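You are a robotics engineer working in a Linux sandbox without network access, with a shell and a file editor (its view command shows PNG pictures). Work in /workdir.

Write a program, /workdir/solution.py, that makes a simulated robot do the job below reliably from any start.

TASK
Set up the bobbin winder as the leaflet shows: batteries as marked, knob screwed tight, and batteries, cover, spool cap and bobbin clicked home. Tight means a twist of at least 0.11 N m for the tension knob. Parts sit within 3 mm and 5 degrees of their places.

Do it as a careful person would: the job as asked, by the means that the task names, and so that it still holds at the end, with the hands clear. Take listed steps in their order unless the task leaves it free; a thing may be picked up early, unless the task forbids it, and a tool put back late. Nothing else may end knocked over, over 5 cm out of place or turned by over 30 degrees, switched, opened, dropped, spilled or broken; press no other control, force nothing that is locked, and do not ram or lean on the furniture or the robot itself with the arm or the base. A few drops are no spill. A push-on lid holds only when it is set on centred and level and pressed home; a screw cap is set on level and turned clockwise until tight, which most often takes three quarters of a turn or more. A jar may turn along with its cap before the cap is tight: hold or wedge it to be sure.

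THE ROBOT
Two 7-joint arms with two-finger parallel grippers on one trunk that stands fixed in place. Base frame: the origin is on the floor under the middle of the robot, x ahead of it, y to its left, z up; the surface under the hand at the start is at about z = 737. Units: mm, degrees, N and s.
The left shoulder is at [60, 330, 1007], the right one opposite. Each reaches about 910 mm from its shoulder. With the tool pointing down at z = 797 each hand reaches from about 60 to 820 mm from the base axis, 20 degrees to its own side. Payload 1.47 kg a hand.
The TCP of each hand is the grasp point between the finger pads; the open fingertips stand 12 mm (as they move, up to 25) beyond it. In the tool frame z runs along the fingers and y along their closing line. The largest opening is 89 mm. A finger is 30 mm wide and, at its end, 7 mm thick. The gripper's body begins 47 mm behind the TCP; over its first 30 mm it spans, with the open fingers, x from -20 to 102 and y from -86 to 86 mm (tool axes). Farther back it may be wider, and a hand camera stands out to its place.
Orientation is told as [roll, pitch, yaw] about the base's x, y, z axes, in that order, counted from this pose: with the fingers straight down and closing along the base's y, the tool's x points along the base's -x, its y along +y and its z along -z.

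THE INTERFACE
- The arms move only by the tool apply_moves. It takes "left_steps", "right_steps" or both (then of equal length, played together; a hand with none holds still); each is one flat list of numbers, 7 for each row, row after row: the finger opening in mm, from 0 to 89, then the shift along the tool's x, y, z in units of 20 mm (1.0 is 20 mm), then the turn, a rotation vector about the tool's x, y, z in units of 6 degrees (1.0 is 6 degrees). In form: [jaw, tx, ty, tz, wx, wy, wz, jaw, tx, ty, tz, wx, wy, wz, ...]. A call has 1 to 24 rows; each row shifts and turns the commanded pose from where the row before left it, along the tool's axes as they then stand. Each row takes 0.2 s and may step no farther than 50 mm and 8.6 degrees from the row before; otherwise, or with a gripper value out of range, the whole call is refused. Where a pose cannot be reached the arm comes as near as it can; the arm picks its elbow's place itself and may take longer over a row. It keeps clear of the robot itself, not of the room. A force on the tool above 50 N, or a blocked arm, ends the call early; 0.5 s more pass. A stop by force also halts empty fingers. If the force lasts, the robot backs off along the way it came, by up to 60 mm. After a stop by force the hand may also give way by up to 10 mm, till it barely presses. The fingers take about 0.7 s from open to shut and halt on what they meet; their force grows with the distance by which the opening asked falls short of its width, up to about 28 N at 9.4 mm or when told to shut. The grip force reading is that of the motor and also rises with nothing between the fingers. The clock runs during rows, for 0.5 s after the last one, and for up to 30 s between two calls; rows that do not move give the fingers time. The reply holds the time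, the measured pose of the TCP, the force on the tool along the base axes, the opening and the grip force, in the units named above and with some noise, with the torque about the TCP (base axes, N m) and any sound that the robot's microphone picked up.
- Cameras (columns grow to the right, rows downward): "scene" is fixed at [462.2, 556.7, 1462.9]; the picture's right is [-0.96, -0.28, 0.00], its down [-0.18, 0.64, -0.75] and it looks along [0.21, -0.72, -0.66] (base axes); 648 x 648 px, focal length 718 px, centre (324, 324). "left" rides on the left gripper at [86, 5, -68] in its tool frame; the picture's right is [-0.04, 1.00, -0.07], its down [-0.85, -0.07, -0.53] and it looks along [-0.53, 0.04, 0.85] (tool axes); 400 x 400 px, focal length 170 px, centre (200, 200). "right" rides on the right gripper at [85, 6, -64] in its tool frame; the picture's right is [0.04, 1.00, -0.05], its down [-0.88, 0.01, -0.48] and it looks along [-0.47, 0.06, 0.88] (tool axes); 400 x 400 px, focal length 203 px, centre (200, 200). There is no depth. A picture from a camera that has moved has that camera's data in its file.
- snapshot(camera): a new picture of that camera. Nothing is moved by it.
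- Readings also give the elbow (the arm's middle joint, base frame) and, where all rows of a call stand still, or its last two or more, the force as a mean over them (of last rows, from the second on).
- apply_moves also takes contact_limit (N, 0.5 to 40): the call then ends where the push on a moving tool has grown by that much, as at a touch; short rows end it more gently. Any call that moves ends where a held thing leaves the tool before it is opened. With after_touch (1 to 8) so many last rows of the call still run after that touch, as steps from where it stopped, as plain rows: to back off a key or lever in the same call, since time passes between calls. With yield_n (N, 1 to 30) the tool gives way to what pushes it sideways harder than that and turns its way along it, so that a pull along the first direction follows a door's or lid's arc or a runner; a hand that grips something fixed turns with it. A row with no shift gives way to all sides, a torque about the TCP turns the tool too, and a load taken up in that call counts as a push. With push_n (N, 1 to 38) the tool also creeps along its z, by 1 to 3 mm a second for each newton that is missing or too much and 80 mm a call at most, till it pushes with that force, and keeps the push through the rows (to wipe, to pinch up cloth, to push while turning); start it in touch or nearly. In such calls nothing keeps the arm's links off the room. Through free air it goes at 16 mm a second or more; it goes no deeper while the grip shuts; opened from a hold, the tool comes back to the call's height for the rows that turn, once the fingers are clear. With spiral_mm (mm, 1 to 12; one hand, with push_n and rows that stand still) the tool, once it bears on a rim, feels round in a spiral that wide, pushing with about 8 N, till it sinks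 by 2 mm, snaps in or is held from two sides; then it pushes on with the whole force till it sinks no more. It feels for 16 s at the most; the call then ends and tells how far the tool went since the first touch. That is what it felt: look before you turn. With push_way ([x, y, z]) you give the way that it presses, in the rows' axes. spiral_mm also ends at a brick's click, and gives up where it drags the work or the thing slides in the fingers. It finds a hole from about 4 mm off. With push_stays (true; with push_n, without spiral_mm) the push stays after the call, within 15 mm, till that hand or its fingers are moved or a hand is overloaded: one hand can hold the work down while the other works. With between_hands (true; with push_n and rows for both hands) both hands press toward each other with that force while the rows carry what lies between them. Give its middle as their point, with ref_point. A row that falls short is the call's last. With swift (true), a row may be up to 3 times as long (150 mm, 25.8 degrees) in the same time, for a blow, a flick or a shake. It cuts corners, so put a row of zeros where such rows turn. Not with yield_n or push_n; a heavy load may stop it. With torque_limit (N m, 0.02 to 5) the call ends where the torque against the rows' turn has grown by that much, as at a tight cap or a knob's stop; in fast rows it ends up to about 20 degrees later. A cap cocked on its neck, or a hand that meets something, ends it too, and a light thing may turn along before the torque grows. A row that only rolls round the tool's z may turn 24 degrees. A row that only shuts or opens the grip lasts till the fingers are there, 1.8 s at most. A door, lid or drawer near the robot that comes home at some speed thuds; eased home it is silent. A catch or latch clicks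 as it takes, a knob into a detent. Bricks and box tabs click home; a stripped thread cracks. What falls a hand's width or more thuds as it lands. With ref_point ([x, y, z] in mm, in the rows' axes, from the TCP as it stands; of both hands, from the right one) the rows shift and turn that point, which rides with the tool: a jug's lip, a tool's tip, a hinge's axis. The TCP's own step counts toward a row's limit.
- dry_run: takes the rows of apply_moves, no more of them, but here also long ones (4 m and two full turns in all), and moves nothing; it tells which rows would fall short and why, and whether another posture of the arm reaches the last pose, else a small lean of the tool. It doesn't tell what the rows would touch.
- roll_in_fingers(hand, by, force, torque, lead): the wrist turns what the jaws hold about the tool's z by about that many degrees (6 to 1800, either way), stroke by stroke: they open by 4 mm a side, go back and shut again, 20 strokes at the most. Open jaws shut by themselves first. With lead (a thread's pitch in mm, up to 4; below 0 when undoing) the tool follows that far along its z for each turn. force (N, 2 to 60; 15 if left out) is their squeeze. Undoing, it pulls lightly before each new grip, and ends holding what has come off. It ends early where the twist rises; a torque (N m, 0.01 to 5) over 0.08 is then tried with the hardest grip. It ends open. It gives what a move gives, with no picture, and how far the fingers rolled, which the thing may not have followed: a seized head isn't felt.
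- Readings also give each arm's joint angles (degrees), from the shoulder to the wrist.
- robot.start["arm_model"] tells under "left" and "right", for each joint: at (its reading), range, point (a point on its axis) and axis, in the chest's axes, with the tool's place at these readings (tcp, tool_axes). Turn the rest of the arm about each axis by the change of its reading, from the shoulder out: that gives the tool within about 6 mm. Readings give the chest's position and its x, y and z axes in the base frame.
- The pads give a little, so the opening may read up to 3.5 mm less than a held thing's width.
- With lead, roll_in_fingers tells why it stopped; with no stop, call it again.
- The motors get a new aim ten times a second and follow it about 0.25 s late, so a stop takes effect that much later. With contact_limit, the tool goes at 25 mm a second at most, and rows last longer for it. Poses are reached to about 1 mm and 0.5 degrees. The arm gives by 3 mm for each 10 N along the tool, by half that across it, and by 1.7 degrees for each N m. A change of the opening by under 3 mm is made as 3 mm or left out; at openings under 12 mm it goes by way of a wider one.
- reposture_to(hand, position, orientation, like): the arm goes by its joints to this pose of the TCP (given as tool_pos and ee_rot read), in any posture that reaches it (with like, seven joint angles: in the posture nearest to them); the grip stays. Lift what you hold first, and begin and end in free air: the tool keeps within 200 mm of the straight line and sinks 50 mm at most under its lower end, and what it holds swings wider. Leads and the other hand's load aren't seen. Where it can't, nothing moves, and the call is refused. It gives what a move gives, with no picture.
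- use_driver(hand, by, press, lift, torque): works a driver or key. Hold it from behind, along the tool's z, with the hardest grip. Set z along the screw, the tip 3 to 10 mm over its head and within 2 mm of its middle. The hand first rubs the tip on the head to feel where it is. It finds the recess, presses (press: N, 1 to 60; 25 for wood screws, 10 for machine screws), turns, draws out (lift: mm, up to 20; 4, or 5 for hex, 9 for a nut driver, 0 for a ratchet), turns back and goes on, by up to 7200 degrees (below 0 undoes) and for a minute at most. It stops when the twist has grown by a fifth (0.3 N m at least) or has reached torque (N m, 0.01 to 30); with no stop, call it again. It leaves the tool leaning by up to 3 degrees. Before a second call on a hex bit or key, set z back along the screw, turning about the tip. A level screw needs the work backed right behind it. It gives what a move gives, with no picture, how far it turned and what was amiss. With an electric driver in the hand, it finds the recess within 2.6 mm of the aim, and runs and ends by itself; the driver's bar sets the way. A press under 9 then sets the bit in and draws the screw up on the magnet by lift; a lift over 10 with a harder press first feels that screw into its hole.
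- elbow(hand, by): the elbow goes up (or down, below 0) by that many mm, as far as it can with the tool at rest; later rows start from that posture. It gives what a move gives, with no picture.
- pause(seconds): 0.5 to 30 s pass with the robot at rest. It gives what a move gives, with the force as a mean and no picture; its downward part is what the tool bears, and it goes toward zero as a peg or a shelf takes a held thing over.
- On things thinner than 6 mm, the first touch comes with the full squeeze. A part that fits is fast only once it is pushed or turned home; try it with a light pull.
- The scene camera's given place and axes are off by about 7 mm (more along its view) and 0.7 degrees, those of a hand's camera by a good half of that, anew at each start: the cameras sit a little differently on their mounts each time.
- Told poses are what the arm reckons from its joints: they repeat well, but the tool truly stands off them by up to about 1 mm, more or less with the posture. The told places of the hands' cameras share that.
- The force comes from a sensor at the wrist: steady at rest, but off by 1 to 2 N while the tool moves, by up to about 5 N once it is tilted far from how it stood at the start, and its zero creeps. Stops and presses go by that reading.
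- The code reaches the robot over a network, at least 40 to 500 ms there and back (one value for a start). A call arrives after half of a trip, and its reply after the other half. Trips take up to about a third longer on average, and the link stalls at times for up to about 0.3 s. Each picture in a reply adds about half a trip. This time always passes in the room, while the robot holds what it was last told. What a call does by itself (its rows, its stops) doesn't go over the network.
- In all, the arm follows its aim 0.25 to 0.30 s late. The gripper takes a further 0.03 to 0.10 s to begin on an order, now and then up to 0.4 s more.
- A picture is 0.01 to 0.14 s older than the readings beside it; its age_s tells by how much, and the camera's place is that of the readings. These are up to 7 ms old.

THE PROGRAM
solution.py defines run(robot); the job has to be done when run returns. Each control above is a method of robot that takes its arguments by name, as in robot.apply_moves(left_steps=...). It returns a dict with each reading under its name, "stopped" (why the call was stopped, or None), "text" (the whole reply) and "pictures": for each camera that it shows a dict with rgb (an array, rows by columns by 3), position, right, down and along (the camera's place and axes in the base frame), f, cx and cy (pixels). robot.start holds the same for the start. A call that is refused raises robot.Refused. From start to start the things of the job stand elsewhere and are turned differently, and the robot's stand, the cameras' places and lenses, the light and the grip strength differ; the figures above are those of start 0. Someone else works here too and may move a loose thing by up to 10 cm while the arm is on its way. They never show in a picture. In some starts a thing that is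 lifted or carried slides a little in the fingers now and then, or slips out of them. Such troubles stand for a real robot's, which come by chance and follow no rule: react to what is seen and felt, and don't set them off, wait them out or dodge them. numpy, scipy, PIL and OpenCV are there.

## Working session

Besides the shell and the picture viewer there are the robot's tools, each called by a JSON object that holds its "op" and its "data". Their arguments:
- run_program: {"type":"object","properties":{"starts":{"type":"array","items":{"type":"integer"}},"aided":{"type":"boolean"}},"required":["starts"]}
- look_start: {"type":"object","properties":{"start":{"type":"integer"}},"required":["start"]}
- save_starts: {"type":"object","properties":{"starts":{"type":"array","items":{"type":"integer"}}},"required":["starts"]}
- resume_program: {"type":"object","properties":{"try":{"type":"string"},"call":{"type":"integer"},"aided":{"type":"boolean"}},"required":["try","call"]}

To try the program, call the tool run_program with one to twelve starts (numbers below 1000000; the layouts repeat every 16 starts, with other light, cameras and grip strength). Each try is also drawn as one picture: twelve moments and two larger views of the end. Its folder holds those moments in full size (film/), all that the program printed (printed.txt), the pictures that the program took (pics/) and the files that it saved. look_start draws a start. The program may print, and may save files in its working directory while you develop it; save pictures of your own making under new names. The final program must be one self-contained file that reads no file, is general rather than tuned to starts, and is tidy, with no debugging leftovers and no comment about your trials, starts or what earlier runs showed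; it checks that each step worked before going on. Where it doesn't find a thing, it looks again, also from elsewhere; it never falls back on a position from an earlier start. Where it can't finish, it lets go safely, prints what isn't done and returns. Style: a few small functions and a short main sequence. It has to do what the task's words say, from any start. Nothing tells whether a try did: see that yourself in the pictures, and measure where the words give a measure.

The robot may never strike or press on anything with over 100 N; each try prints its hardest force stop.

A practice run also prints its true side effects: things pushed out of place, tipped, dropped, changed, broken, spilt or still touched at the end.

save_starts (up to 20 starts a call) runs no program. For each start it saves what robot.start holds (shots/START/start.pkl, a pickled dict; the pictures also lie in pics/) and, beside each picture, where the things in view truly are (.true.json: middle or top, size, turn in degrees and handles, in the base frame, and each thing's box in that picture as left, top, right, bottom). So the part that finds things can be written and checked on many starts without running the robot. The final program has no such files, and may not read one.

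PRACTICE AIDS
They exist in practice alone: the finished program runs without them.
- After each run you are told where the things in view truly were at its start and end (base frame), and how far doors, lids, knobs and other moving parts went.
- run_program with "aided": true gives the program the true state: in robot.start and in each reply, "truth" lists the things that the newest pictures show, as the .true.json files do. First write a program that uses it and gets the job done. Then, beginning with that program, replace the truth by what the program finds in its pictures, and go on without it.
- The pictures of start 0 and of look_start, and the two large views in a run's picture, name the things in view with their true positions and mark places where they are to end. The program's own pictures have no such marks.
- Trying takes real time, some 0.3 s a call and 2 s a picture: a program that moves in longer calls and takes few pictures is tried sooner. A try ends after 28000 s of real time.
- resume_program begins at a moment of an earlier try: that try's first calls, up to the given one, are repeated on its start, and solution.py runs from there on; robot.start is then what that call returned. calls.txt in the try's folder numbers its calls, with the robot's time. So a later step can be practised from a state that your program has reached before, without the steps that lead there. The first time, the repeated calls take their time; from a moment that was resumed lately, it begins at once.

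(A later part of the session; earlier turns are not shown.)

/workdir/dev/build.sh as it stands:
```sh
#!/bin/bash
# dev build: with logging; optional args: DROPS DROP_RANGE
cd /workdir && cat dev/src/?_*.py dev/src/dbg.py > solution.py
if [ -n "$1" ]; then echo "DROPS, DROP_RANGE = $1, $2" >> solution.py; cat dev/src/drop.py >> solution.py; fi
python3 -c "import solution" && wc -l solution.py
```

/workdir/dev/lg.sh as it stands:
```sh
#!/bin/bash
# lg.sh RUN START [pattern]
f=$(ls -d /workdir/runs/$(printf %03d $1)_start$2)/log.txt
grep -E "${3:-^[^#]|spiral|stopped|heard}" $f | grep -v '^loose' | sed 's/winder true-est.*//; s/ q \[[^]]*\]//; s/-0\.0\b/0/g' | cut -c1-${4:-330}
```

{"op": "run_program", "data": {"starts": [32,33,34,35,36,37,38,39], "aided": true}}

```text
start 32: the program ran to its end; ended at 853 s after 410 calls; force stops 0; side effects: none; picture: runs/019_start32/film.png
truly, at the start (base frame, mm): large thread spool middle [736.0, -309.0, 773.0], turned -158.0 degrees; battery middle [735.0, 109.0, 758.0], turned 171.0 degrees; battery middle [736.0, 170.0, 758.0], turned -176.0 degrees; battery cover middle [846.0, 117.0, 763.0], turned 104.0 degrees; tension knob middle [655.0, -282.0, 755.0], turned 18.0 degrees; spool cap middle [726.0, -362.0, 754.0], turned 96.0 degrees; large bobbin middle [612.0, -336.0, 751.0], turned -119.0 degrees; orange thread reel middle [612.0, 661.0, 754.0], turned -99.0 degrees; pattern binder middle [816.0, -627.0, 895.0], turned -93.0 degrees; bobbin winder middle [688.0, -86.0, 791.0], turned -99.0 degrees
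truly, at the end (base frame, mm): large thread spool middle [669.0, -14.0, 798.0], turned -130.0 degrees; battery cover middle [719.0, -92.0, 786.0], turned 80.0 degrees; tension knob middle [656.0, -78.0, 789.0], turned -35.0 degrees; spool cap middle [669.0, -14.0, 834.0], turned 115.0 degrees; large bobbin middle [649.0, -143.0, 790.0], turned -100.0 degrees; bobbin winder middle [688.0, -86.0, 791.0], turned -100.0 degrees; green-edged project board middle [708.0, -89.0, 743.0], turned -99.0 degrees

start 33: the program ran to its end; ended at 799 s after 414 calls; force stops 0; side effects: none; picture: runs/019_start33/film.png
truly, at the start (base frame, mm): large thread spool middle [734.0, -202.0, 773.0], turned 47.0 degrees; battery middle [629.0, 186.0, 759.0], turned 3.0 degrees; battery middle [625.0, 269.0, 759.0], turned 3.0 degrees; battery cover middle [716.0, 242.0, 763.0], turned 23.0 degrees; tension knob middle [636.0, -267.0, 755.0], turned -127.0 degrees; spool cap middle [716.0, -271.0, 755.0], turned 65.0 degrees; large bobbin middle [611.0, -202.0, 752.0], turned -126.0 degrees; bobbin winder middle [620.0, -11.0, 791.0], turned -87.0 degrees; green-edged project board middle [638.0, -10.0, 744.0], turned -87.0 degrees
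truly, at the end (base frame, mm): large thread spool middle [586.0, 55.0, 798.0], turned 28.0 degrees; battery middle [651.0, -36.0, 786.0], turned -87.0 degrees; battery cover middle [650.0, -10.0, 786.0], turned 93.0 degrees; tension knob middle [587.0, -10.0, 789.0], turned 177.0 degrees; spool cap middle [586.0, 54.0, 833.0], turned 94.0 degrees; bobbin winder middle [620.0, -11.0, 791.0], turned -87.0 degrees; green-edged project board middle [639.0, -10.0, 744.0], turned -87.0 degrees; pattern binder middle [878.0, -498.0, 908.0], turned -79.0 degrees

start 34: the program ran to its end; ended at 952 s after 434 calls; force stops 0; side effects: none; picture: runs/019_start34/film.png
truly, at the start (base frame, mm): large thread spool middle [701.0, -297.0, 767.0], turned -165.0 degrees; battery middle [664.0, 100.0, 752.0], turned 176.0 degrees; battery middle [670.0, 184.0, 752.0], turned 176.0 degrees; battery cover middle [762.0, 142.0, 757.0], turned -109.0 degrees; tension knob middle [613.0, -259.0, 748.0], turned 86.0 degrees; spool cap middle [691.0, -355.0, 748.0], turned 162.0 degrees; large bobbin middle [603.0, -377.0, 745.0], turned -108.0 degrees; orange thread reel middle [482.0, 643.0, 749.0], turned -94.0 degrees; case middle [691.0, 654.0, 756.0], turned -94.0 degrees; bobbin winder middle [632.0, -94.0, 787.0], turned -94.0 degrees; green-edged project board middle [651.0, -95.0, 736.0], turned -94.0 degrees
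truly, at the end (base frame, mm): battery cover middle [666.0, -97.0, 782.0], turned -94.0 degrees; tension knob middle [598.0, -89.0, 785.0], turned -27.0 degrees; large bobbin middle [597.0, -158.0, 786.0], turned -89.0 degrees; bobbin winder middle [633.0, -95.0, 787.0], turned -94.0 degrees; green-edged project board middle [652.0, -95.0, 736.0], turned -94.0 degrees

start 35: the program ran to its end; ended at 821 s after 433 calls; force stops 0; side effects: none; picture: runs/019_start35/film.png
truly, at the start (base frame, mm): large thread spool middle [747.0, -170.0, 780.0], turned 9.0 degrees; battery middle [641.0, 229.0, 765.0], turned -174.0 degrees; battery middle [633.0, 313.0, 765.0], turned 6.0 degrees; battery cover middle [747.0, 274.0, 769.0], turned -68.0 degrees; tension knob middle [662.0, -159.0, 761.0], turned -59.0 degrees; spool cap middle [757.0, -244.0, 761.0], turned 87.0 degrees; large bobbin middle [650.0, -227.0, 758.0], turned 72.0 degrees; orange thread reel middle [372.0, 732.0, 761.0], turned -84.0 degrees; case middle [577.0, 777.0, 771.0], turned -84.0 degrees; bobbin winder middle [642.0, 30.0, 799.0], turned -84.0 degrees; green-edged project board middle [660.0, 32.0, 749.0], turned -84.0 degrees
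truly, at the end (base frame, mm): large thread spool middle [604.0, 97.0, 806.0], turned 38.0 degrees; battery cover middle [674.0, 33.0, 794.0], turned -84.0 degrees; tension knob middle [608.0, 29.0, 796.0], turned 44.0 degrees; spool cap middle [603.0, 97.0, 842.0], turned 108.0 degrees; large bobbin middle [618.0, -37.0, 798.0], turned 90.0 degrees; bobbin winder middle [642.0, 30.0, 799.0], turned -84.0 degrees; green-edged project board middle [661.0, 32.0, 749.0], turned -84.0 degrees

start 36: the program ran to its end; ended at 917 s after 429 calls; force stops 0; side effects: none; picture: runs/019_start36/film.png
truly, at the start (base frame, mm): large thread spool middle [743.0, -179.0, 766.0], turned 168.0 degrees; battery middle [702.0, 224.0, 752.0], turned 175.0 degrees; battery middle [709.0, 307.0, 752.0], turned -5.0 degrees; battery cover middle [803.0, 251.0, 756.0], turned 12.0 degrees; tension knob middle [640.0, -157.0, 749.0], turned -26.0 degrees; spool cap middle [723.0, -231.0, 748.0], turned 100.0 degrees; large bobbin middle [608.0, -205.0, 745.0], turned -135.0 degrees; orange thread reel middle [534.0, 772.0, 749.0], turned -95.0 degrees; case middle [743.0, 778.0, 757.0], turned -95.0 degrees; bobbin winder middle [664.0, 32.0, 783.0], turned -95.0 degrees; green-edged project board middle [684.0, 30.0, 737.0], turned -95.0 degrees
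truly, at the end (base frame, mm): large thread spool middle [641.0, 99.0, 790.0], turned -165.0 degrees; battery cover middle [694.0, 29.0, 779.0], turned -95.0 degrees; tension knob middle [633.0, 38.0, 781.0], turned -34.0 degrees; spool cap middle [641.0, 99.0, 823.0], turned 133.0 degrees; large bobbin middle [631.0, -24.0, 782.0], turned -122.0 degrees; bobbin winder middle [664.0, 32.0, 783.0], turned -95.0 degrees; pattern binder middle [847.0, -510.0, 890.0], turned -105.0 degrees; green-edged project board middle [684.0, 30.0, 737.0], turned -95.0 degrees

start 37: the program ran to its end; ended at 888 s after 424 calls; force stops 0; side effects: none; picture: runs/019_start37/film.png
truly, at the start (base frame, mm): large thread spool middle [760.0, -229.0, 783.0], turned -113.0 degrees; battery middle [755.0, 165.0, 768.0], turned 172.0 degrees; battery middle [767.0, 249.0, 768.0], turned -8.0 degrees; battery cover middle [869.0, 185.0, 773.0], turned -80.0 degrees; tension knob middle [661.0, -207.0, 764.0], turned 58.0 degrees; spool cap middle [766.0, -302.0, 764.0], turned 76.0 degrees; large bobbin middle [639.0, -282.0, 761.0], turned -62.0 degrees; orange thread reel middle [611.0, 717.0, 764.0], turned -98.0 degrees
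truly, at the end (base frame, mm): large thread spool middle [687.0, 49.0, 810.0], turned -80.0 degrees; battery cover middle [742.0, -32.0, 798.0], turned -98.0 degrees; tension knob middle [675.0, -20.0, 801.0], turned 91.0 degrees; spool cap middle [686.0, 48.0, 848.0], turned 101.0 degrees; large bobbin middle [669.0, -89.0, 802.0], turned -38.0 degrees; bobbin winder middle [709.0, -28.0, 803.0], turned -98.0 degrees

start 38: the program ran to its end; ended at 965 s after 446 calls; force stops 0; side effects: none; picture: runs/019_start38/film.png
truly, at the start (base frame, mm): large thread spool middle [739.0, -205.0, 768.0], turned 166.0 degrees; battery middle [714.0, 196.0, 754.0], turned -9.0 degrees; battery middle [725.0, 279.0, 754.0], turned -7.0 degrees; battery cover middle [821.0, 219.0, 758.0], turned 68.0 degrees; tension knob middle [617.0, -185.0, 750.0], turned -142.0 degrees; spool cap middle [712.0, -291.0, 749.0], turned -61.0 degrees; large bobbin middle [608.0, -265.0, 746.0], turned -20.0 degrees; bobbin winder middle [671.0, 5.0, 787.0], turned -97.0 degrees; green-edged project board middle [690.0, 3.0, 738.0], turned -97.0 degrees
truly, at the end (base frame, mm): large thread spool middle [649.0, 77.0, 793.0], turned -175.0 degrees; battery cover middle [702.0, 2.0, 782.0], turned 83.0 degrees; tension knob middle [639.0, 13.0, 784.0], turned 100.0 degrees; spool cap middle [649.0, 77.0, 829.0], turned -34.0 degrees; large bobbin middle [634.0, -53.0, 786.0], turned -13.0 degrees; bobbin winder middle [671.0, 6.0, 787.0], turned -97.0 degrees; pattern binder middle [851.0, -538.0, 882.0], turned -90.0 degrees

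start 39: the program ran to its end; ended at 832 s after 442 calls; force stops 0; side effects: none; picture: runs/019_start39/film.png
truly, at the start (base frame, mm): large thread spool middle [722.0, -263.0, 783.0], turned 56.0 degrees; battery middle [656.0, 153.0, 769.0], turned 1.0 degrees; battery middle [655.0, 241.0, 769.0], turned 1.0 degrees; battery cover middle [736.0, 213.0, 773.0], turned -107.0 degrees; tension knob middle [640.0, -227.0, 765.0], turned 174.0 degrees; spool cap middle [734.0, -352.0, 765.0], turned 122.0 degrees; large bobbin middle [654.0, -309.0, 762.0], turned 3.0 degrees; bobbin winder middle [640.0, -51.0, 802.0], turned -89.0 degrees; green-edged project board middle [659.0, -51.0, 754.0], turned -89.0 degrees
truly, at the end (base frame, mm): battery cover middle [672.0, -51.0, 796.0], turned 91.0 degrees; bobbin winder middle [641.0, -51.0, 802.0], turned -89.0 degrees; green-edged project board middle [659.0, -51.0, 754.0], turned -89.0 degrees
```

```bash
cd /workdir && python3 dev/summ.py 19; for s in runs/019*; do echo $s; cat $s/printed.txt; done; ls runs/019_start34
```

```text
start32 | batt L9 w0.51 t7.6 d6.4 *snap p1.2 | batt L8 t10.7 d10.7 *snap p0.8 | cove L17 h0.06 T[-54.3,-0.5,0.9] L14 t1.8 d1.7 *snap p-0.5 | knob R2 t7.5 d6.5 p6.6 k5.0 k1.3 k0.6 p-0.4 | spoo R2 t0.3 d0.3 p0.4 | cap R3 t10.9 S[-1.6,-1.2,1.7] d1.5 *snap p0.1 | bobb R2 t12.0 *snap S[-1.2,-0.4,0.1] d0.1 p0.1 cpu 17.48
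start33 | batt L6 t7.6 d7.1 *snap p0.2 | batt L6 w0.67 t7.6 d7.1 *snap p0.4 | cove L4 t12.8 d1.5 *snap p-0.6 | knob R2 t6.5 d6.5 p6.6 k3.6 k0.1 k-0.5 p-0.2 | spoo R2 t0.2 d-0.0 p0.5 | cap R3 t10.2 d0.8 *snap p0.1 | bobb R2 t12.8 S[0.5,-1.2,1.2] d1.0 *snap p-0.0 cpu 15.14
start34 | batt R6 t8.8 d7.7 *snap p0.2 | batt L6 t8.6 d7.7 *snap p0.4 | cove L14 <! stopped in row 6 (left hand): the held thing left the tool; the comm> @[111,232,17]t0 <hollow 0.96 0.95> L14 t24.5 d2.8 *snap p-0.0 | knob R2 t6.0 d6.0 p6.4 k4.2 k2.5 k2.0 p0.0 | spoo R2 t0.2 d0.2 p0.2 | cap R3 t10.6 d1.1 *snap p-0.1 | bobb R2 t1.7 d1.6 *snap p0.0 cpu 22.07
start35 | batt L6 t8.4 d7.0 *snap p1.6 | batt L5 t7.7 d7.4 *snap p1.0 | cove L4 t1.4 d1.2 *snap p-0.1 | knob R2 t5.6 d5.6 p5.7 k4.7 k2.8 k2.8 p0.0 | spoo R2 t0.3 d0.3 p0.8 | cap R3 *thud <! stopped in row 10 (right hand): the held thing left the tool; the co> @[39,-148,9]t0 R3 t10.6 d2.2 *snap p0.3 | bobb R2 t1.6 d1.5 *snap p0.1 cpu 22.09
start36 | batt L7 t7.6 d6.9 *snap p-0.2 | batt L6 t7.7 d7.2 *snap p-0.3 | cove L6 t1.6 d1.4 *snap p-0.7 | knob R2 h0.14 T[69.1,48.7,0.5] R3 t4.2 d4.2 p4.1 k1.8 k-1.6 p-0.3 | spoo R4 t3.3 d0.2 p0.1 | cap R5 t8.0 d0.6 *snap p-0.2 | bobb R2 t1.5 d1.4 *snap p0.0 cpu 16.91
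start37 | batt L9 t8.7 d7.8 *snap p0.3 | batt L9 w0.66 t8.4 d7.0 *snap p0.7 | cove L17 t22.6 d1.7 *snap p-0.6 | knob R2 t4.9 d4.9 p4.9 k2.4 k1.8 p-0.3 | spoo R4 t0.6 d0.5 p0.7 | cap R5 t1.5 d1.3 *snap p0.3 | bobb R2 t12.3 d1.2 *snap p0.2 cpu 14.74
start38 | batt L7 <! stopped in row 4 (left hand): the held thing left the tool; the comm> @[20,162,13]t6 L7 t8.4 d7.0 *snap p-0.2 | batt L6 t8.7 d7.6 *snap p-2.2 | cove L14 t1.6 d1.2 *snap p-0.6 | knob R2 t6.0 d6.0 p5.9 k4.5 k4.2 k4.0 p-0.5 | spoo R4 t19.8 d0.1 p0.4 | cap R5 t9.7 d1.1 *snap p-0.1 | bobb R2 t1.1 d1.0 *snap p-0.1 cpu 26.71
start39 | batt L7 t8.2 d6.9 *snap p1.1 | batt L6 t8.0 d6.9 *snap p1.1 | cove L6 <! stopped in row 5 (left hand): the held thing left the tool; the comm> @[103,267,17]t0 <hollow 0.97 0.95> <hollow 0.95 0.93> L6 t11.8 d1.1 *snap p-0.6 | knob R2 t5.3 d5.2 p5.3 k3.0 k0.6 k-0.0 p-0.4 | spoo R2 t0.5 d0.4 p0.0 | cap R3 t9.3 d0.7 *snap p-0.6 | bobb R2 t12.1 S[-0.7,-0.8,0.9] d0.6 *snap p-0.2 cpu 18.79
runs/019_start32
runs/019_start33
runs/019_start34
runs/019_start35
runs/019_start36
runs/019_start37
runs/019_start38
runs/019_start39
calls.txt
film
film.png
log.txt
pics
printed.txt
shots.pkl
solution.py
```

View /workdir/runs/019_start39/film.png

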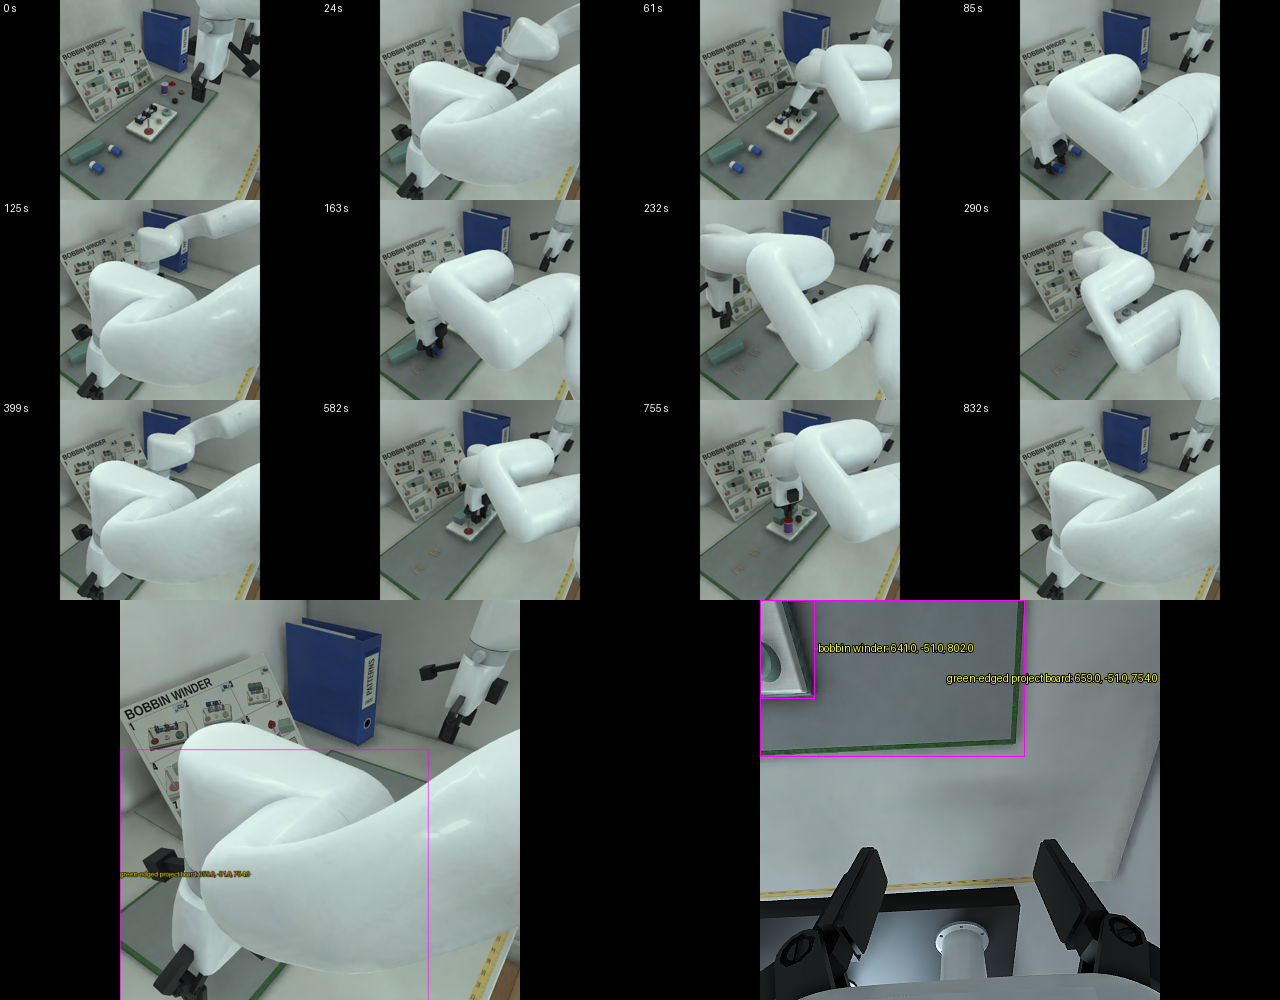

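```bash
cd /workdir; dev/lg.sh 19 38 | grep -n -B12 -A2 "pressed to" | sed -n 16,34p | cut -c1-220; dev/build.sh "(3,4,5,6)" "(0.1,0.95)"
```

```text
--
39-TRUE battery true-est [-0.2, 1.56, 1.1] dyaw 0 tilt 1 in winder [20.21, 278.54, 13.0] 
40-winder [671.06, 5.07, 740.62] -7.27 moved [0.14, 0.69, 0] 0.9
41-TRUE battery true-est [-0.12, 1.41, 0.62] dyaw 0 tilt 5 in winder [30.94, 26.97, 73.0] 
42-#142 t264.8 l apply19 {'contact_limit': 3.0} [703.8, 27.5, 808.2] [-5.1, 0.1, 82.7] F [1.1, -1.1, -0.3] M [-0.01, 0.07, 0.0] jaw 24.8 28.0 stopped in row 15 (left hand): the force on the tool changed by as much as was
43-touch at [-0.22, -0.75, 8.74]
44-down at [-0.02, -0.85, 7.64]
45-winder [670.93, 6.65, 741.48] -7.12 moved [-0.06, -0.35, 0.0] 0.95
46-seated [-0.21, 0.15, 6.78] 0.78
47-TRUE battery true-est [0.57, -1.39, 7.61] dyaw 0 tilt 5 in winder [31.94, 27.09, 48.0] 
48-#166 t306.1 l apply14 {'contact_limit': 3.0} [716.6, 23.5, 827.2] [0.0, 10.1, 157.9] F [0.5, -0.4, 0.1] M [0.05, 0.09, 0.01] jaw 0.0 20.8 stopped in row 10 (left hand): the force on the tool changed by as much as was 
49-press from [1.27, 0.12, 7.97] [-3.78, -9.26, -22.24]
50-#177 t321.9 l apply3  [723.1, 22.3, 817.0] [0.1, 11.6, 158.0] F [6.8, -0.9, 14.5] M [-0.05, 0.15, -0.04] jaw 0.0 20.0 heard: snap
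51:pressed to [7.77, -1.08, -2.23] snap
52-===== cover
53-plan left 14.5 [813.58, 220.72, 784.92, -7.54, -18.52, -112.16] 0 0.92 True
--
55-TRUE cover true-est [0.03, 0.73, 0.33] dyaw 0 tilt 0 in winder [122.8, 230.69, 17.0] 
56-winder [671.38, 4.63, 740.62] -7.27 moved [0.38, -0.09, 0] 0.93
1245 solution.py
```

{"op": "run_program", "data": {"starts": [40,41,42,43,44,45], "aided": true}}

```text
start 40: the program ran to its end; ended at 1268 s after 664 calls; force stops 0; side effects: none; picture: runs/020_start40/film.png
truly, at the start (base frame, mm): large thread spool middle [754.0, -207.0, 767.0], turned 102.0 degrees; battery middle [747.0, 181.0, 753.0], turned -8.0 degrees; battery middle [760.0, 264.0, 753.0], turned -10.0 degrees; battery cover middle [847.0, 195.0, 757.0], turned -95.0 degrees; tension knob middle [643.0, -194.0, 749.0], turned -21.0 degrees; spool cap middle [728.0, -288.0, 748.0], turned -179.0 degrees; large bobbin middle [637.0, -259.0, 745.0], turned 14.0 degrees; orange thread reel middle [616.0, 737.0, 750.0], turned -99.0 degrees; bobbin winder middle [697.0, -10.0, 787.0], turned -99.0 degrees
truly, at the end (base frame, mm): large thread spool middle [677.0, 65.0, 794.0], turned -96.0 degrees; battery cover middle [730.0, -16.0, 782.0], turned -99.0 degrees; tension knob middle [664.0, -2.0, 784.0], turned -159.0 degrees; spool cap middle [608.0, -83.0, 751.0], turned 45.0 degrees; large bobbin middle [637.0, -259.0, 745.0], turned 14.0 degrees
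Not fitted: spool cap, bobbin; the spool cap is out of reach

start 41: the program ran to its end; ended at 1302 s after 643 calls; force stops 0; side effects: none; picture: runs/020_start41/film.png
truly, at the start (base frame, mm): large thread spool middle [738.0, -248.0, 772.0], turned -141.0 degrees; battery middle [658.0, 154.0, 757.0], turned 177.0 degrees; battery middle [659.0, 239.0, 757.0], turned 180.0 degrees; battery cover middle [754.0, 191.0, 762.0], turned 33.0 degrees; tension knob middle [642.0, -225.0, 753.0], turned -17.0 degrees; spool cap middle [711.0, -334.0, 753.0], turned 106.0 degrees; large bobbin middle [637.0, -318.0, 750.0], turned 114.0 degrees; orange thread reel middle [445.0, 683.0, 755.0], turned -90.0 degrees; case middle [653.0, 706.0, 760.0], turned -90.0 degrees; bobbin winder middle [637.0, -44.0, 791.0], turned -90.0 degrees; green-edged project board middle [657.0, -44.0, 741.0], turned -90.0 degrees
truly, at the end (base frame, mm): large thread spool middle [606.0, 27.0, 798.0], turned -127.0 degrees; battery cover middle [669.0, -44.0, 786.0], turned -90.0 degrees; tension knob middle [603.0, -40.0, 789.0], turned -50.0 degrees; spool cap middle [628.0, -7.0, 779.0], turned -106.0 degrees; large bobbin middle [637.0, -318.0, 750.0], turned 114.0 degrees; bobbin winder middle [637.0, -44.0, 791.0], turned -90.0 degrees; green-edged project board middle [657.0, -44.0, 741.0], turned -90.0 degrees
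Not fitted: spool cap, bobbin; the spool cap is out of reach

start 42: the program ran to its end; ended at 529 s after 327 calls; force stops 0; side effects: none; picture: runs/020_start42/film.png
truly, at the start (base frame, mm): large thread spool middle [763.0, -209.0, 766.0], turned 70.0 degrees; battery middle [745.0, 211.0, 751.0], turned 173.0 degrees; battery middle [756.0, 299.0, 751.0], turned 173.0 degrees; battery cover middle [844.0, 254.0, 756.0], turned -146.0 degrees; tension knob middle [680.0, -183.0, 747.0], turned -67.0 degrees; spool cap middle [775.0, -268.0, 747.0], turned -176.0 degrees; large bobbin middle [631.0, -272.0, 744.0], turned -93.0 degrees; orange thread reel middle [593.0, 752.0, 748.0], turned -97.0 degrees; case middle [803.0, 750.0, 756.0], turned -97.0 degrees
truly, at the end (base frame, mm): large thread spool middle [763.0, -209.0, 766.0], turned 70.0 degrees; battery cover middle [733.0, 3.0, 780.0], turned -98.0 degrees; tension knob middle [702.0, 16.0, 775.0], turned 100.0 degrees; spool cap middle [775.0, -268.0, 747.0], turned -176.0 degrees; large bobbin middle [631.0, -272.0, 744.0], turned -93.0 degrees
Not fitted: tension knob, spool, spool cap, bobbin; the tension knob is out of reach

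start 43: the program ran to its end; ended at 1104 s after 572 calls; force stops 0; side effects: none; picture: runs/020_start43/film.png
truly, at the start (base frame, mm): large thread spool middle [730.0, -153.0, 768.0], turned -126.0 degrees; battery middle [643.0, 232.0, 753.0], turned -175.0 degrees; battery middle [636.0, 318.0, 753.0], turned -175.0 degrees; battery cover middle [737.0, 278.0, 758.0], turned -171.0 degrees; tension knob middle [620.0, -160.0, 750.0], turned -84.0 degrees; spool cap middle [764.0, -217.0, 749.0], turned 139.0 degrees; large bobbin middle [627.0, -239.0, 746.0], turned -154.0 degrees; orange thread reel middle [384.0, 734.0, 750.0], turned -85.0 degrees; case middle [590.0, 776.0, 758.0], turned -85.0 degrees; bobbin winder middle [640.0, 27.0, 788.0], turned -85.0 degrees; green-edged project board middle [659.0, 29.0, 738.0], turned -85.0 degrees
truly, at the end (base frame, mm): large thread spool middle [603.0, 94.0, 795.0], turned -147.0 degrees; battery cover middle [673.0, 29.0, 782.0], turned 94.0 degrees; tension knob middle [606.0, 27.0, 785.0], turned -9.0 degrees; spool cap middle [692.0, -109.0, 749.0], turned -140.0 degrees; large bobbin middle [627.0, -239.0, 746.0], turned -154.0 degrees; bobbin winder middle [640.0, 26.0, 788.0], turned -86.0 degrees; green-edged project board middle [659.0, 29.0, 738.0], turned -85.0 degrees
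Not fitted: spool cap, bobbin; the spool cap is not between the fingers

start 44: the program ran to its end; ended at 796 s after 457 calls; force stops 0; side effects: none; picture: runs/020_start44/film.png
truly, at the start (base frame, mm): large thread spool middle [711.0, -307.0, 777.0], turned 19.0 degrees; battery middle [740.0, 77.0, 762.0], turned 169.0 degrees; battery middle [756.0, 159.0, 762.0], turned 170.0 degrees; battery cover middle [843.0, 123.0, 766.0], turned 42.0 degrees; tension knob middle [641.0, -268.0, 758.0], turned 132.0 degrees; spool cap middle [698.0, -376.0, 757.0], turned 26.0 degrees; large bobbin middle [621.0, -389.0, 754.0], turned -75.0 degrees; orange thread reel middle [631.0, 640.0, 757.0], turned -101.0 degrees; bobbin winder middle [683.0, -110.0, 797.0], turned -101.0 degrees
truly, at the end (base frame, mm): large thread spool middle [711.0, -307.0, 777.0], turned 19.0 degrees; battery middle [722.0, -89.0, 791.0], turned -100.0 degrees; battery middle [710.0, -146.0, 791.0], turned -102.0 degrees; battery cover middle [595.0, -300.0, 770.0], turned -5.0 degrees; tension knob middle [641.0, -268.0, 758.0], turned 132.0 degrees; spool cap middle [698.0, -376.0, 757.0], turned 26.0 degrees; large bobbin middle [621.0, -389.0, 754.0], turned -75.0 degrees; bobbin winder middle [683.0, -111.0, 797.0], turned -102.0 degrees; green-edged project board middle [701.0, -114.0, 745.0], turned -101.0 degrees
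Not fitted: cover, tension knob, spool, spool cap, bobbin; the cover is not between the fingers

start 45: the program ran to its end; ended at 1345 s after 647 calls; force stops 0; side effects: none; picture: runs/020_start45/film.png
truly, at the start (base frame, mm): large thread spool middle [684.0, -242.0, 769.0], turned -154.0 degrees; battery middle [631.0, 168.0, 754.0], turned -1.0 degrees; battery middle [618.0, 256.0, 754.0], turned 175.0 degrees; battery cover middle [737.0, 185.0, 759.0], turned 132.0 degrees; tension knob middle [567.0, -235.0, 750.0], turned -74.0 degrees; spool cap middle [696.0, -350.0, 750.0], turned -62.0 degrees; large bobbin middle [592.0, -287.0, 747.0], turned -135.0 degrees; orange thread reel middle [425.0, 693.0, 750.0], turned -91.0 degrees; case middle [634.0, 713.0, 761.0], turned -91.0 degrees
truly, at the end (base frame, mm): large thread spool middle [577.0, 34.0, 795.0], turned -151.0 degrees; battery cover middle [639.0, -37.0, 783.0], turned -91.0 degrees; tension knob middle [573.0, -33.0, 786.0], turned -92.0 degrees; spool cap middle [577.0, 34.0, 831.0], turned -32.0 degrees; large bobbin middle [576.0, -100.0, 787.0], turned -171.0 degrees; bobbin winder middle [607.0, -37.0, 788.0], turned -91.0 degrees; green-edged project board middle [627.0, -37.0, 739.0], turned -91.0 degrees
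```

```bash
cd /workdir && python3 dev/summ.py 20 40 41 42 43 44 45 | grep -v "^  batt"
```

```text
start40 
  cove L14 t21.6 d2.6 *snap p-0.7 
  knob R2 <drop 0.76 [-31, -39, 69]> <! dropped> @[-35,-19,37]t145 <hollow 09 0.43> <hollow 0.12 0.39> L15 T[-0.3,2.6,0.6] <set down [-54, 257, 13] [-51, -20, -69]> L15 L15 <set down [-50, 170, 0] [-6, -39, -9]> <hollow 0.17 08> L14 <set down [-57, -206, 13] [-35, -43, -39]> R15 T[-2.5,2.3,-0.5] <set down [-50, 250, -0] [19, -52, 20]> <hollow 0.93 0.96> L2 t8.9 S[-0.6,1.6,4.8] d4.8 p5.2 k2.6 k0.6 k0.5 p-0.2 
  spoo R4 h0.0 T[-70.6,59.7,-0.8] R4 <drop 0.94 [-29, 57, 113]> <! dropped> @[10,88,40]t90 L17 <set down [-50, 210, 0] [-9, -54, -9]> L2 t61.0 d0.2 p0.1 
  cap R5 <drop 0.71 [-1, -27, 105]> <! dropped> @[-75,-83,11]t129 <! the spool cap is out of reach> @[-75,-83,11]t129 <! the spool cap is out of reach> @[-75,-83,11]t129 <! the spool cap is out of reach> @[-75,-83,11]t129 <! the spool cap is out of reach> @[-75,-83,11]t129 <! the spool cap is out of reach> @[-75,-83,11]t129 <! the spool cap is out of reach> @[-75,-83,11]t129 <! the spool cap is out of reach> @[-75,-83,11]t129 <! the spool cap is out of reach> <PRINT Not fitted: spool cap, bobbin; the spool cap is out of reach> cpu 99.94
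start41 
  cove L6 <! stopped in row 6 (left hand): the held thing left the tool; the comm> @[114,233,18]t0 <hollow 0.97 0.86> <hollow 0.94 0.92> L6 t15.2 d1.6 *snap p-0.6 
  knob R2 <drop 0.44 [-12, -95, 69]> <! dropped> @[-14,-137,9]t180 <hollow 0.43 0.33> <hollow 0.19 0.37> R17 <set down [-54, 283, 13] [47, -28, 59]> L15 <set down [-50, -170, 0] [-35, -20, -60]> <hollow 0.95 0.95> R2 t6.3 d6.3 p6.5 k5.3 k4.1 k2.5 p-0.5 
  spoo R2 <drop 0.59 [22, -40, 105]> <! dropped> @[22,-39,85]t0 R2 h0.56 <set down [-50, -210, 0] [-0, -0, 15]> R2 h0.55 t0.1 d-0.0 p0.3 
  cap R3 <drop 0.91 [-22, 39, 107]> <! dropped> @[-9,36,34]t129 <! the spool cap is out of reach> @[-9,36,34]t129 <! the spool cap is out of reach> @[-9,36,34]t129 <! the spool cap is out of reach> @[-9,36,34]t129 <! the spool cap is out of reach> @[-9,36,34]t129 <! the spool cap is out of reach> @[-9,36,34]t129 <! the spool cap is out of reach> @[-9,36,34]t129 <! the spool cap is out of reach> @[-9,36,34]t129 <! the spool cap is out of reach> <PRINT Not fitted: spool cap, bobbin; the spool cap is out of reach> cpu 109.6
start42 
  cove L16 t20.6 d1.2 *snap p-0.5 
  knob R2 <drop 0.78 [-25, -36, 68]> <! dropped> @[-1,9,36]t90 <! the tension knob is out of reach> @[-1,9,36]t90 <! the tension knob is out of reach> @[-1,9,36]t90 <! the tension knob is out of reach> @[-1,9,36]t90 <! the tension knob is out of reach> @[-1,9,36]t90 <! the tension knob is out of reach> @[-1,9,36]t90 <! the tension knob is out of reach> @[-1,9,36]t90 <! the tension knob is out of reach> @[-1,9,36]t90 <! the tension knob is out of reach> <PRINT Not fitted: tension knob, spool, spool cap, bobbin; the tension > cpu 45.54
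start43 
  cove L6 t7.3 d1.5 *snap p-0.1 
  knob R2 <drop 0.32 [-33, -121, 69]> <! dropped> @[-32,-121,10]t0 <hollow 0.95 0.95> <hollow 0.95 0.96> L4 h0.54 t7.5 d7.5 p4.5 k2.3 k0.5 p-0.3 
  spoo R2 <drop 0.34 [36, -92, 105]> <! dropped> @[34,-147,18]t90 L16 <set down [-50, 290, 0] [-23, 33, 34]> L2 t0.5 d0.5 p0.4 
  cap R5 <drop 0.46 [40, -99, 106]> <! dropped> @[41,-134,9]t180 R4 <! the spool cap is not between the fingers> @[41,-134,9]t180 R3 <! the spool cap is not between the fingers> @[41,-134,9]t180 R3 <! the spool cap is not between the fingers> @[41,-134,9]t180 R3 <! the spool cap is not between the fingers> @[41,-134,9]t180 R3 <! the spool cap is not between the fingers> @[41,-134,9]t180 R4 <! the spool cap is not between the fingers> @[41,-134,9]t180 R4 <! the spool cap is not between the fingers> @[41,-134,9]t180 R3 <! the spool cap is not between the fingers> <PRINT Not fitted: spool cap, bobbin; the spool cap is not between the > cpu 86.23
start44 
  cove L14 <set down [-50, -170, 0] [-21, -6, -10]> R3 h0.47 T[0.5,-2.6,3.4] <! the cover is not between the fingers> @[-44,-196,21]t90 <hollow 0.93 0.74> R4 h0.42 T[0.0,8.2,-10.5] <! the cover is not between the fingers> @[-43,-196,21]t90 <hollow 0.94 0.69> R4 h0.41 T[0.3,7.3,-10.1] <! the cover is not between the fingers> @[-43,-196,21]t90 <hollow 0.94 0.69> R4 h0.4 T[0.3,7.4,-10.0] <! the cover is not between the fingers> @[-43,-196,21]t90 <hollow 0.5 0.68> R11 h0.4 <! the cover is not between the fingers> @[-42,-198,21]t90 <hollow 0.93 0.74> R4 h0.42 T[0.2,8.1,-10.8] <! the cover is not between the fingers> @[-42,-198,21]t90 <hollow 0.94 0.66> R4 h0.4 T[-0.5,7.0,-10.4] <! the cover is not between the fingers> @[-42,-199,21]t90 <hollow 0.9 0.67> R2 h0.47 T[-0.1,-3.7,-3.0] <! the cover is not between the fingers>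 @[-43,-195,21]t90 <hollow 0.91 0.71> R2 h0.47 T[-0.3,-4.8,-4.5] <! the cover is not between the fingers> <PRINT Not fitted: cover, tension knob, spool, spool cap, bobbin; the c> cpu 87.68
start45 
  cove L4 t1.7 d1.6 *snap p-0.4 
  knob R2 <! the tension knob is not between the fingers> @[-94,-254,9]t0 <hollow 0.99 0.96> <hollow 0.95 0.96> R2 <drop 0.94 [-38, -12, 70]> <! dropped> @[-80,-44,9]t0 <hollow 0.93 0.92> <hollow 0.94 0.94> L6 t6.7 d6.6 p6.2 k3.6 k1.3 k1.0 p-0.4 
  spoo R2 h0.48 <drop 0.51 [23, -61, 105]> <! dropped> @[80,-220,17]t90 R23 <set down [-50, -250, 0] [-1, -55, -1]> R9 h0.29 T[-3.3,-0.8,-0.5] R8 h0.32 T[-5.2,-1.2,-1.0] R8 h0.29 T[-4.9,-0.8,-0.9] R15 <set down [-50, -170, 0] [1, 40, -1]> R2 h0.51 *thud <! stopped in row 5 (right hand): the held thing left the tool; the com> @[-35,-126,27]t180 R3 t0.5 d0.4 p0.3 
  cap R3 <drop 0.34 [51, -178, 106]> *thud <! dropped> @[50,-176,9]t0 R3 t9.9 d1.2 *snap p0.0 
  bobb R2 <drop 0.78 [-25, -102, 67]> <! dropped> @[-25,-118,6]t180 L5 t12.4 d1.5 *snap p-0.1 cpu 62.26
```

```bash
cd /workdir; awk '/===== cover/{f=1} f' runs/020_start44/log.txt | head -48 | cut -c1-230
```

```text
===== cover
#148 t240.5 r apply3  [724.5, -88.3, 914.9] [0.1, 10.5, -161.3] F [0.1, -0.3, 0.3] M [0.05, 0.03, 0.01] jaw 0.0 22.2 q [19, 43, 0, 66, -1, 60, 2]
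#149 t242.0 r apply1  [724.5, -88.4, 914.9] [0.1, 10.5, -161.3] F [0.2, -0.2, 0.3] M [0.04, 0.04, 0.01] jaw 88.7 0.0 q [19, 43, 0, 66, -1, 60, 2]
#150 t244.4 r repos0  [459.5, -330.2, 967.3] [0.0, 10.2, 179.9] F [0.2, -0.1, 0.5] M [0.03, 0.05, 0.0] jaw 88.7 0.0 q [0, -20, 0, 140, 0, 50, 0]
#151 t245.5 r apply2  [460.0, -329.8, 967.2] [0.0, 10.0, 180.0] F [0.3, -0.1, 0.1] M [0.03, 0.06, 0.01] jaw 88.7 0.2 q [0, -20, 0, 140, 0, 50, 0]
#152 t247.8 l repos0  [779.9, 144.0, 920.6] [-20.9, 14.0, 107.7] F [-0.1, 0.1, 0.3] M [-0.01, 0.04, 0.01] jaw 88.4 0.0 q [13, 40, 1, 76, 0, 38, -54]
#153 t249.0 l apply2  [779.8, 144.3, 921.1] [-21.0, 14.1, 107.8] F [0.2, 0.4, 0.1] M [-0.05, 0.05, -0.02] jaw 88.4 0.1 q [13, 40, 1, 76, 0, 38, -54]
#154 shot 21 left look_at<look_twice
#155 t252.3 l repos0  [777.5, 135.8, 920.9] [20.9, 13.9, -137.1] F [-0.1, 0.1, 0.2] M [0.0, 0.01, 0.01] jaw 88.4 0.1 q [16, 40, -1, 76, 0, 38, 55]
#156 t253.4 l apply2  [777.6, 135.7, 921.4] [20.9, 14.0, -137.2] F [0.4, 0.2, 0.0] M [-0.02, 0.07, -0.01] jaw 88.4 0.0 q [16, 40, -1, 76, 0, 38, 55]
#157 shot 22 left look_at<look_twice
loose ('cover', 842, 123, 0, 0.95) ('spool', 711, -307, 0, 0.72) 1
plan left 13.54 [807.96, 101.87, 797.04, -7.84, -20.84, 43.88] 0 0.95 False
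#158 t256.1 l apply1  [777.6, 135.7, 921.3] [20.8, 14.0, -137.2] F [0.1, 0.1, 0.2] M [0.0, 0.04, 0.0] jaw 58.3 0.2 q [16, 40, -1, 76, 0, 38, 55]
#159 t257.3 l repos0  [792.1, 107.7, 921.1] [20.1, 9.4, -134.5] F [0.2, 0.3, 0.0] M [-0.02, 0.04, -0.02] jaw 58.3 0.0 q [16, 48, 0, 61, 2, 48, 59]
#160 t258.9 l apply4  [791.8, 108.0, 837.6] [20.1, 9.4, -134.5] F [0.1, 0.3, 0.3] M [-0.02, 0.04, -0.01] jaw 58.3 0.0 q [17, 53, 0, 66, 3, 38, 58]
#161 shot 23 left pick_up<fetch
hover [0.12, 0.29, -0.0] 0.83
TRUE cover true-est [0.49, -0.28, -1.33] dyaw 0 tilt 0 in winder [101.27, 246.15, 16.9] winder true-est [-0.17, 0.14, -1.11] -0.59
#162 t264.7 l apply24 {'contact_limit': 5} [807.1, 102.2, 797.7] [20.2, 9.4, -134.5] F [0.5, 0.1, 0.1] M [-0.01, 0.08, -0.01] jaw 58.3 0.1 q [17, 61, 0, 58, 3, 38, 58]
#163 t266.3 l apply1  [807.1, 102.0, 797.8] [20.2, 9.5, -134.5] F [0.0, 0.1, 0.1] M [-0.01, 0.01, -0.01] jaw 45.5 28.0 q [17, 61, 0, 58, 3, 37, 58]
NOTE set down [-50.0, -170.0, 0.0] [-21.0, -6.0, -10.0]
#164 t270.3 l apply8  [807.1, 101.9, 899.1] [20.2, 9.4, -134.5] F [0.0, 0.1, -0.3] M [-0.01, 0.05, 0.0] jaw 45.5 27.2 q [17, 54, -1, 54, 3, 49, 59]
#165 t275.9 l apply24  [556.3, -262.6, 880.5] [20.5, 9.4, 172.2] F [0.0, 0.5, -0.6] M [-0.05, 0.03, 0.0] jaw 45.5 27.4 q [40, 55, 14, 56, -2, 48, 38]
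#166 t277.7 l apply5  [556.7, -261.9, 812.5] [20.5, 9.5, 172.2] F [0.1, 0.1, 0.3] M [-0.04, 0.0, -0.02] jaw 45.5 26.9 q [40, 59, 14, 59, -2, 41, 37]
#167 t279.2 l apply13 {'contact_limit': 3.0} [556.6, -262.1, 807.9] [20.4, 9.4, 172.3] F [0.1, 0.2, 0.0] M [0.01, 0.05, 0.0] jaw 45.5 26.9 q [40, 60, 14, 59, -2, 41, 37] stopped in row 4 (left hand): the force on the tool changed 
#168 t280.3 l apply2  [556.6, -261.9, 808.4] [20.5, 9.4, 172.2] F [0.0, 0.3, -0.4] M [-0.02, 0.03, 0.01] jaw 45.5 27.8 q [40, 60, 14, 59, -2, 41, 37]
#169 t281.4 l apply1  [556.8, -262.1, 808.8] [20.5, 9.4, 172.3] F [0.0, 0.2, 0.6] M [-0.04, 0.02, 0.01] jaw 55.7 0.4 q [40, 60, 14, 59, -2, 41, 37]
#170 t283.3 l apply6  [552.0, -245.2, 850.1] [20.4, 9.4, 172.2] F [-0.3, 0.3, 0.1] M [-0.01, -0.01, 0.01] jaw 55.7 0.1 q [38, 52, 14, 66, -1, 41, 36]
#171 t284.9 l apply4  [551.8, -245.5, 920.6] [20.1, 9.4, 171.7] F [-0.2, 0.4, 0.2] M [-0.04, -0.02, 0.02] jaw 55.7 0.2 q [38, 48, 14, 61, -1, 51, 37]
#172 t286.2 l apply1  [551.9, -245.5, 920.6] [20.2, 9.4, 171.7] F [-0.3, 0.4, 0.2] M [-0.03, -0.03, 0.02] jaw 88.4 0.1 q [38, 48, 14, 61, -1, 51, 37]
#173 t289.4 l repos0  [460.7, 329.7, 966.5] [-0.1, 9.9, -180.0] F [0.0, 0.2, -0.1] M [-0.03, 0.01, 0.0] jaw 88.4 0.0 q [0, -20, 0, 140, 0, 50, 0]
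#174 t291.4 l apply2  [459.7, 330.0, 966.8] [-0.1, 9.9, -180.0] F [0.0, 0.1, 0.1] M [-0.01, 0.01, 0.0] jaw 88.4 0.1 q [0, -20, 0, 140, 0, 50, 0]
#175 t293.4 r repos0  [529.3, -279.6, 920.5] [-20.9, 14.1, 128.0] F [-0.1, 0.1, 0.5] M [0.0, 0.02, 0.0] jaw 88.7 0.0 q [-4, -9, 10, 145, 3, 19, 52]
#176 t294.6 r apply2  [529.4, -279.8, 920.3] [-20.9, 14.0, 128.0] F [-0.1, 0.1, 0.4] M [0.01, 0.02, 0.01] jaw 88.7 0.1 q [-4, -9, 10, 145, 3, 19, 52]
#177 shot 24 right look_at<look_twice
#178 t297.9 r repos0  [530.4, -288.3, 920.6] [21.0, 14.2, -116.6] F [0.0, 0.1, 0.5] M [0.02, 0.05, 0.0] jaw 88.7 0.1 q [10, -9, -5, 145, -1, 18, -54]
#179 t299.0 r apply2  [530.5, -288.4, 920.8] [21.0, 14.2, -116.7] F [0.0, 0.0, 0.5] M [0.03, 0.05, 0.01] jaw 88.7 0.0 q [10, -9, -5, 145, -1, 18, -54]
#180 shot 25 right look_at<look_twice
loose ('ol cap', 698, -375, 0, 0.95) ('bobbin', 622, -388, 0, 0.95) ('n knob', 641, -268, 0, 0.93) ('spool', 711, -306, 0, 0.92) ('cover', 593, -308, 0, 0.67) 5
#181 t303.7 r repos0  [459.6, -330.2, 966.9] [-0.1, 10.2, 179.8] F [0.2, -0.1, 0.1] M [0.04, 0.05, 0.01] jaw 88.7 0.0 q [0, -20, 0, 140, 0, 49, 0]
#182 t304.8 r apply2  [459.7, -330.2, 967.0] [0.0, 10.1, 180.0] F [0.1, -0.1, 0.2] M [0.03, 0.03, 0.0] jaw 88.7 0.0 q [0, -20, 0, 140, 0, 50, 0]
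#183 t307.6 l repos0  [718.9, 131.7, 921.1] [-20.6, 14.2, 105.3] F [0.1, 0.1, 0.4] M [0.0, 0.05, 0.0] jaw 88.4 0.1 q [15, 28, 1, 94, 0, 31, -55]
#184 t309.5 l apply2  [719.7, 132.0, 921.2] [-21.2, 14.1, 105.2] F [0.2, 0.0, -0.2] M [0.01, 0.03, 0.01] jaw 88.4 0.1 q [15, 28, 1, 95, 0, 30, -55]
#185 shot 26 left look_at<look_twice
#186 t312.9 l repos0  [717.0, 123.3, 921.4] [20.9, 14.0, -139.4] F [0.0, 0.3, 0.3] M [-0.02, 0.02, -0.02] jaw 88.4 0.1 q [18, 28, -1, 94, 0, 31, 55]
#187 t314.0 l apply2  [716.8, 122.8, 921.0] [20.9, 14.0, -139.5] F [-0.2, 0.3, 0.0] M [-0.04, -0.01, -0.01] jaw 88.4 0.1 q [18, 28, -1, 94, 0, 31, 55]
#188 shot 27 left look_at<look_twice
```

```bash
cd /workdir && cat dev/exp/plan.py; cat dev/off.py; ls dev/exp
```

```text
import sys; sys.path.insert(0,'/workdir/dev')
from off import *
import off
def fake(run,i,nfit):
    S=load(run); b=Bench.__new__(Bench); b.hands=b.right,b.left=FH('right'),FH('left'); b.loose=[]
    for h in b.hands: h.winder=S[i]['winder']; h.mount=S[i]['mount']
    b.fitted=[Piece(p,shift(*s,p.seat)@turn(z=-90)) for p,s in STEPS[:nfit]]
    h=b.right if S[i]['cam']=='right' else b.left
    return b,[mkview(S[i],h),mkview(S[i+1],h)]
def chain(b,piece,nfit):
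    part,s=STEPS[nfit]; seat=shift(*s,part.seat)@turn(z=-90)
    for _ in range(4):
        t=time.time()
        if not piece.tilt and not is_raised(b.right,piece) and plan_grasp(b,piece,seat): print('   direct'); return
        p=plan_grasp(b,piece)
        if not p: print('   NONE',round(time.time()-t,1)); return
        b.loose=[q for q in b.loose if q is not piece]
        places=list(islice(free_places(p.hand,Piece(part,inv(p.take),piece.tilt),p.width,b.obstacles(p.hand)),30))
        e,new,end=next((pl for pl in places if plan_grasp(b,pl[1],None if pl[1].tilt else seat)),places[0])
        print('  ',p.hand.name,round(p.strain,1),'take',p.hand.coordinates(piece.pose@p.take).round(),'put',p.hand.coordinates(end).round(),round(e,1),new.tilt,round(time.time()-t,1))
        piece=new; b.loose.insert(0,piece)
if __name__=='__main__':
    off.log=lambda *a: print('  ',*a) if a[0].startswith('NOTE') else 0
    for run,i,n in (('18:20',34,2),('18:20',39,2),('18:23',44,2),('18:21',58,2),('18:21',14,0),('18:21',35,1),('17:23',47,3),('17:23',42,3)):
        b,V=fake(run,i,n); part=STEPS[n][0]
        P=[p for p in b.notice(V,part) if p.part is part]; print(run,i,[(p.middle.round(),p.tilt,round(p.score,2)) for p in P]); chain(b,P[0],n)
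    for n,tilt in ((4,90),(5,127),(5,180),(6,90)):
        for yaw in (0,90,180,270):
            b,V=fake('17:23',42,n); part=STEPS[n][0]; print(part.name,tilt,yaw)
            chain(b,Piece(part,b.right.winder@shift(20,-190)@turn(z=yaw)@part.resting(tilt),tilt),n)
import sys; sys.path.insert(0,'/workdir/dev')
from mont import *
import os, time
exec(''.join(open(f).read() for f in sorted(glob.glob('/workdir/dev/src/?_*.py'))))
def log(*a): pass
class FH:
    def __init__(s,name): s.name=name; s.mount=np.zeros(6); s.winder=shift(z=745); s.shoulder=np.array([60,330 if name=='left' else -330,1007.])
    stretch=Hand.stretch; level=Hand.level; wrist_turn=Hand.wrist_turn; bearing=Hand.bearing; coordinates=Hand.coordinates
def mkview(s,h=None):
    if h is None:
        h=FH(s['cam']); h.mount=s['mount']; h.winder=s['winder']
    h.pose=shift(*s['p']); h.pose[:3,:3]=s['R']; h.opening=s['opening']
    v=View(s,h); v.s=s
    return v
def truths(S):
    T={}
    for s in S:
        d={}
        for t in s.get('truth') or []: d.setdefault(t['name'],[]).append(t)
        for k,v in d.items():
            if len(v)>=len(T.get(k,[])): T[k]=v
    return T
def draw(v,shape,pose,k=3,im=None,col=(255,255,0)):
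    if im is None: im=cv2.resize(np.clip(v.rgb*1.25,0,255).astype(np.uint8),None,fx=k,fy=k,interpolation=cv2.INTER_CUBIC)
    for P,t in shape:
        uv=(v.project(moved(pose,P))+.5)*k-.5
        cv2.polylines(im,[cv2.convexHull(np.int32(uv*16))],True,col,1,cv2.LINE_AA,4)
    return im
def crop(v,im,p,r,k=3):
    c=((v.project(p)+.5)*k).astype(int); return cv2.getRectSubPix(im,(2*r*k,2*r*k),(int(c[0]),int(c[1])))
RUNS=['6:9']+[f'7:{i}' for i in (0,2,3,4,5,6,7,8,10,12)]
np.set_printoptions(precision=2,suppress=True,linewidth=200)

NAMES={'battery':BATTERY,'battery cover':COVER,'tension knob':KNOB,'large thread spool':SPOOL,'spool cap':CAP,'large bobbin':BOBBIN}
elbow.py
onw.py
plan.py
sink.py
spot.py
teal.py
why.py
```

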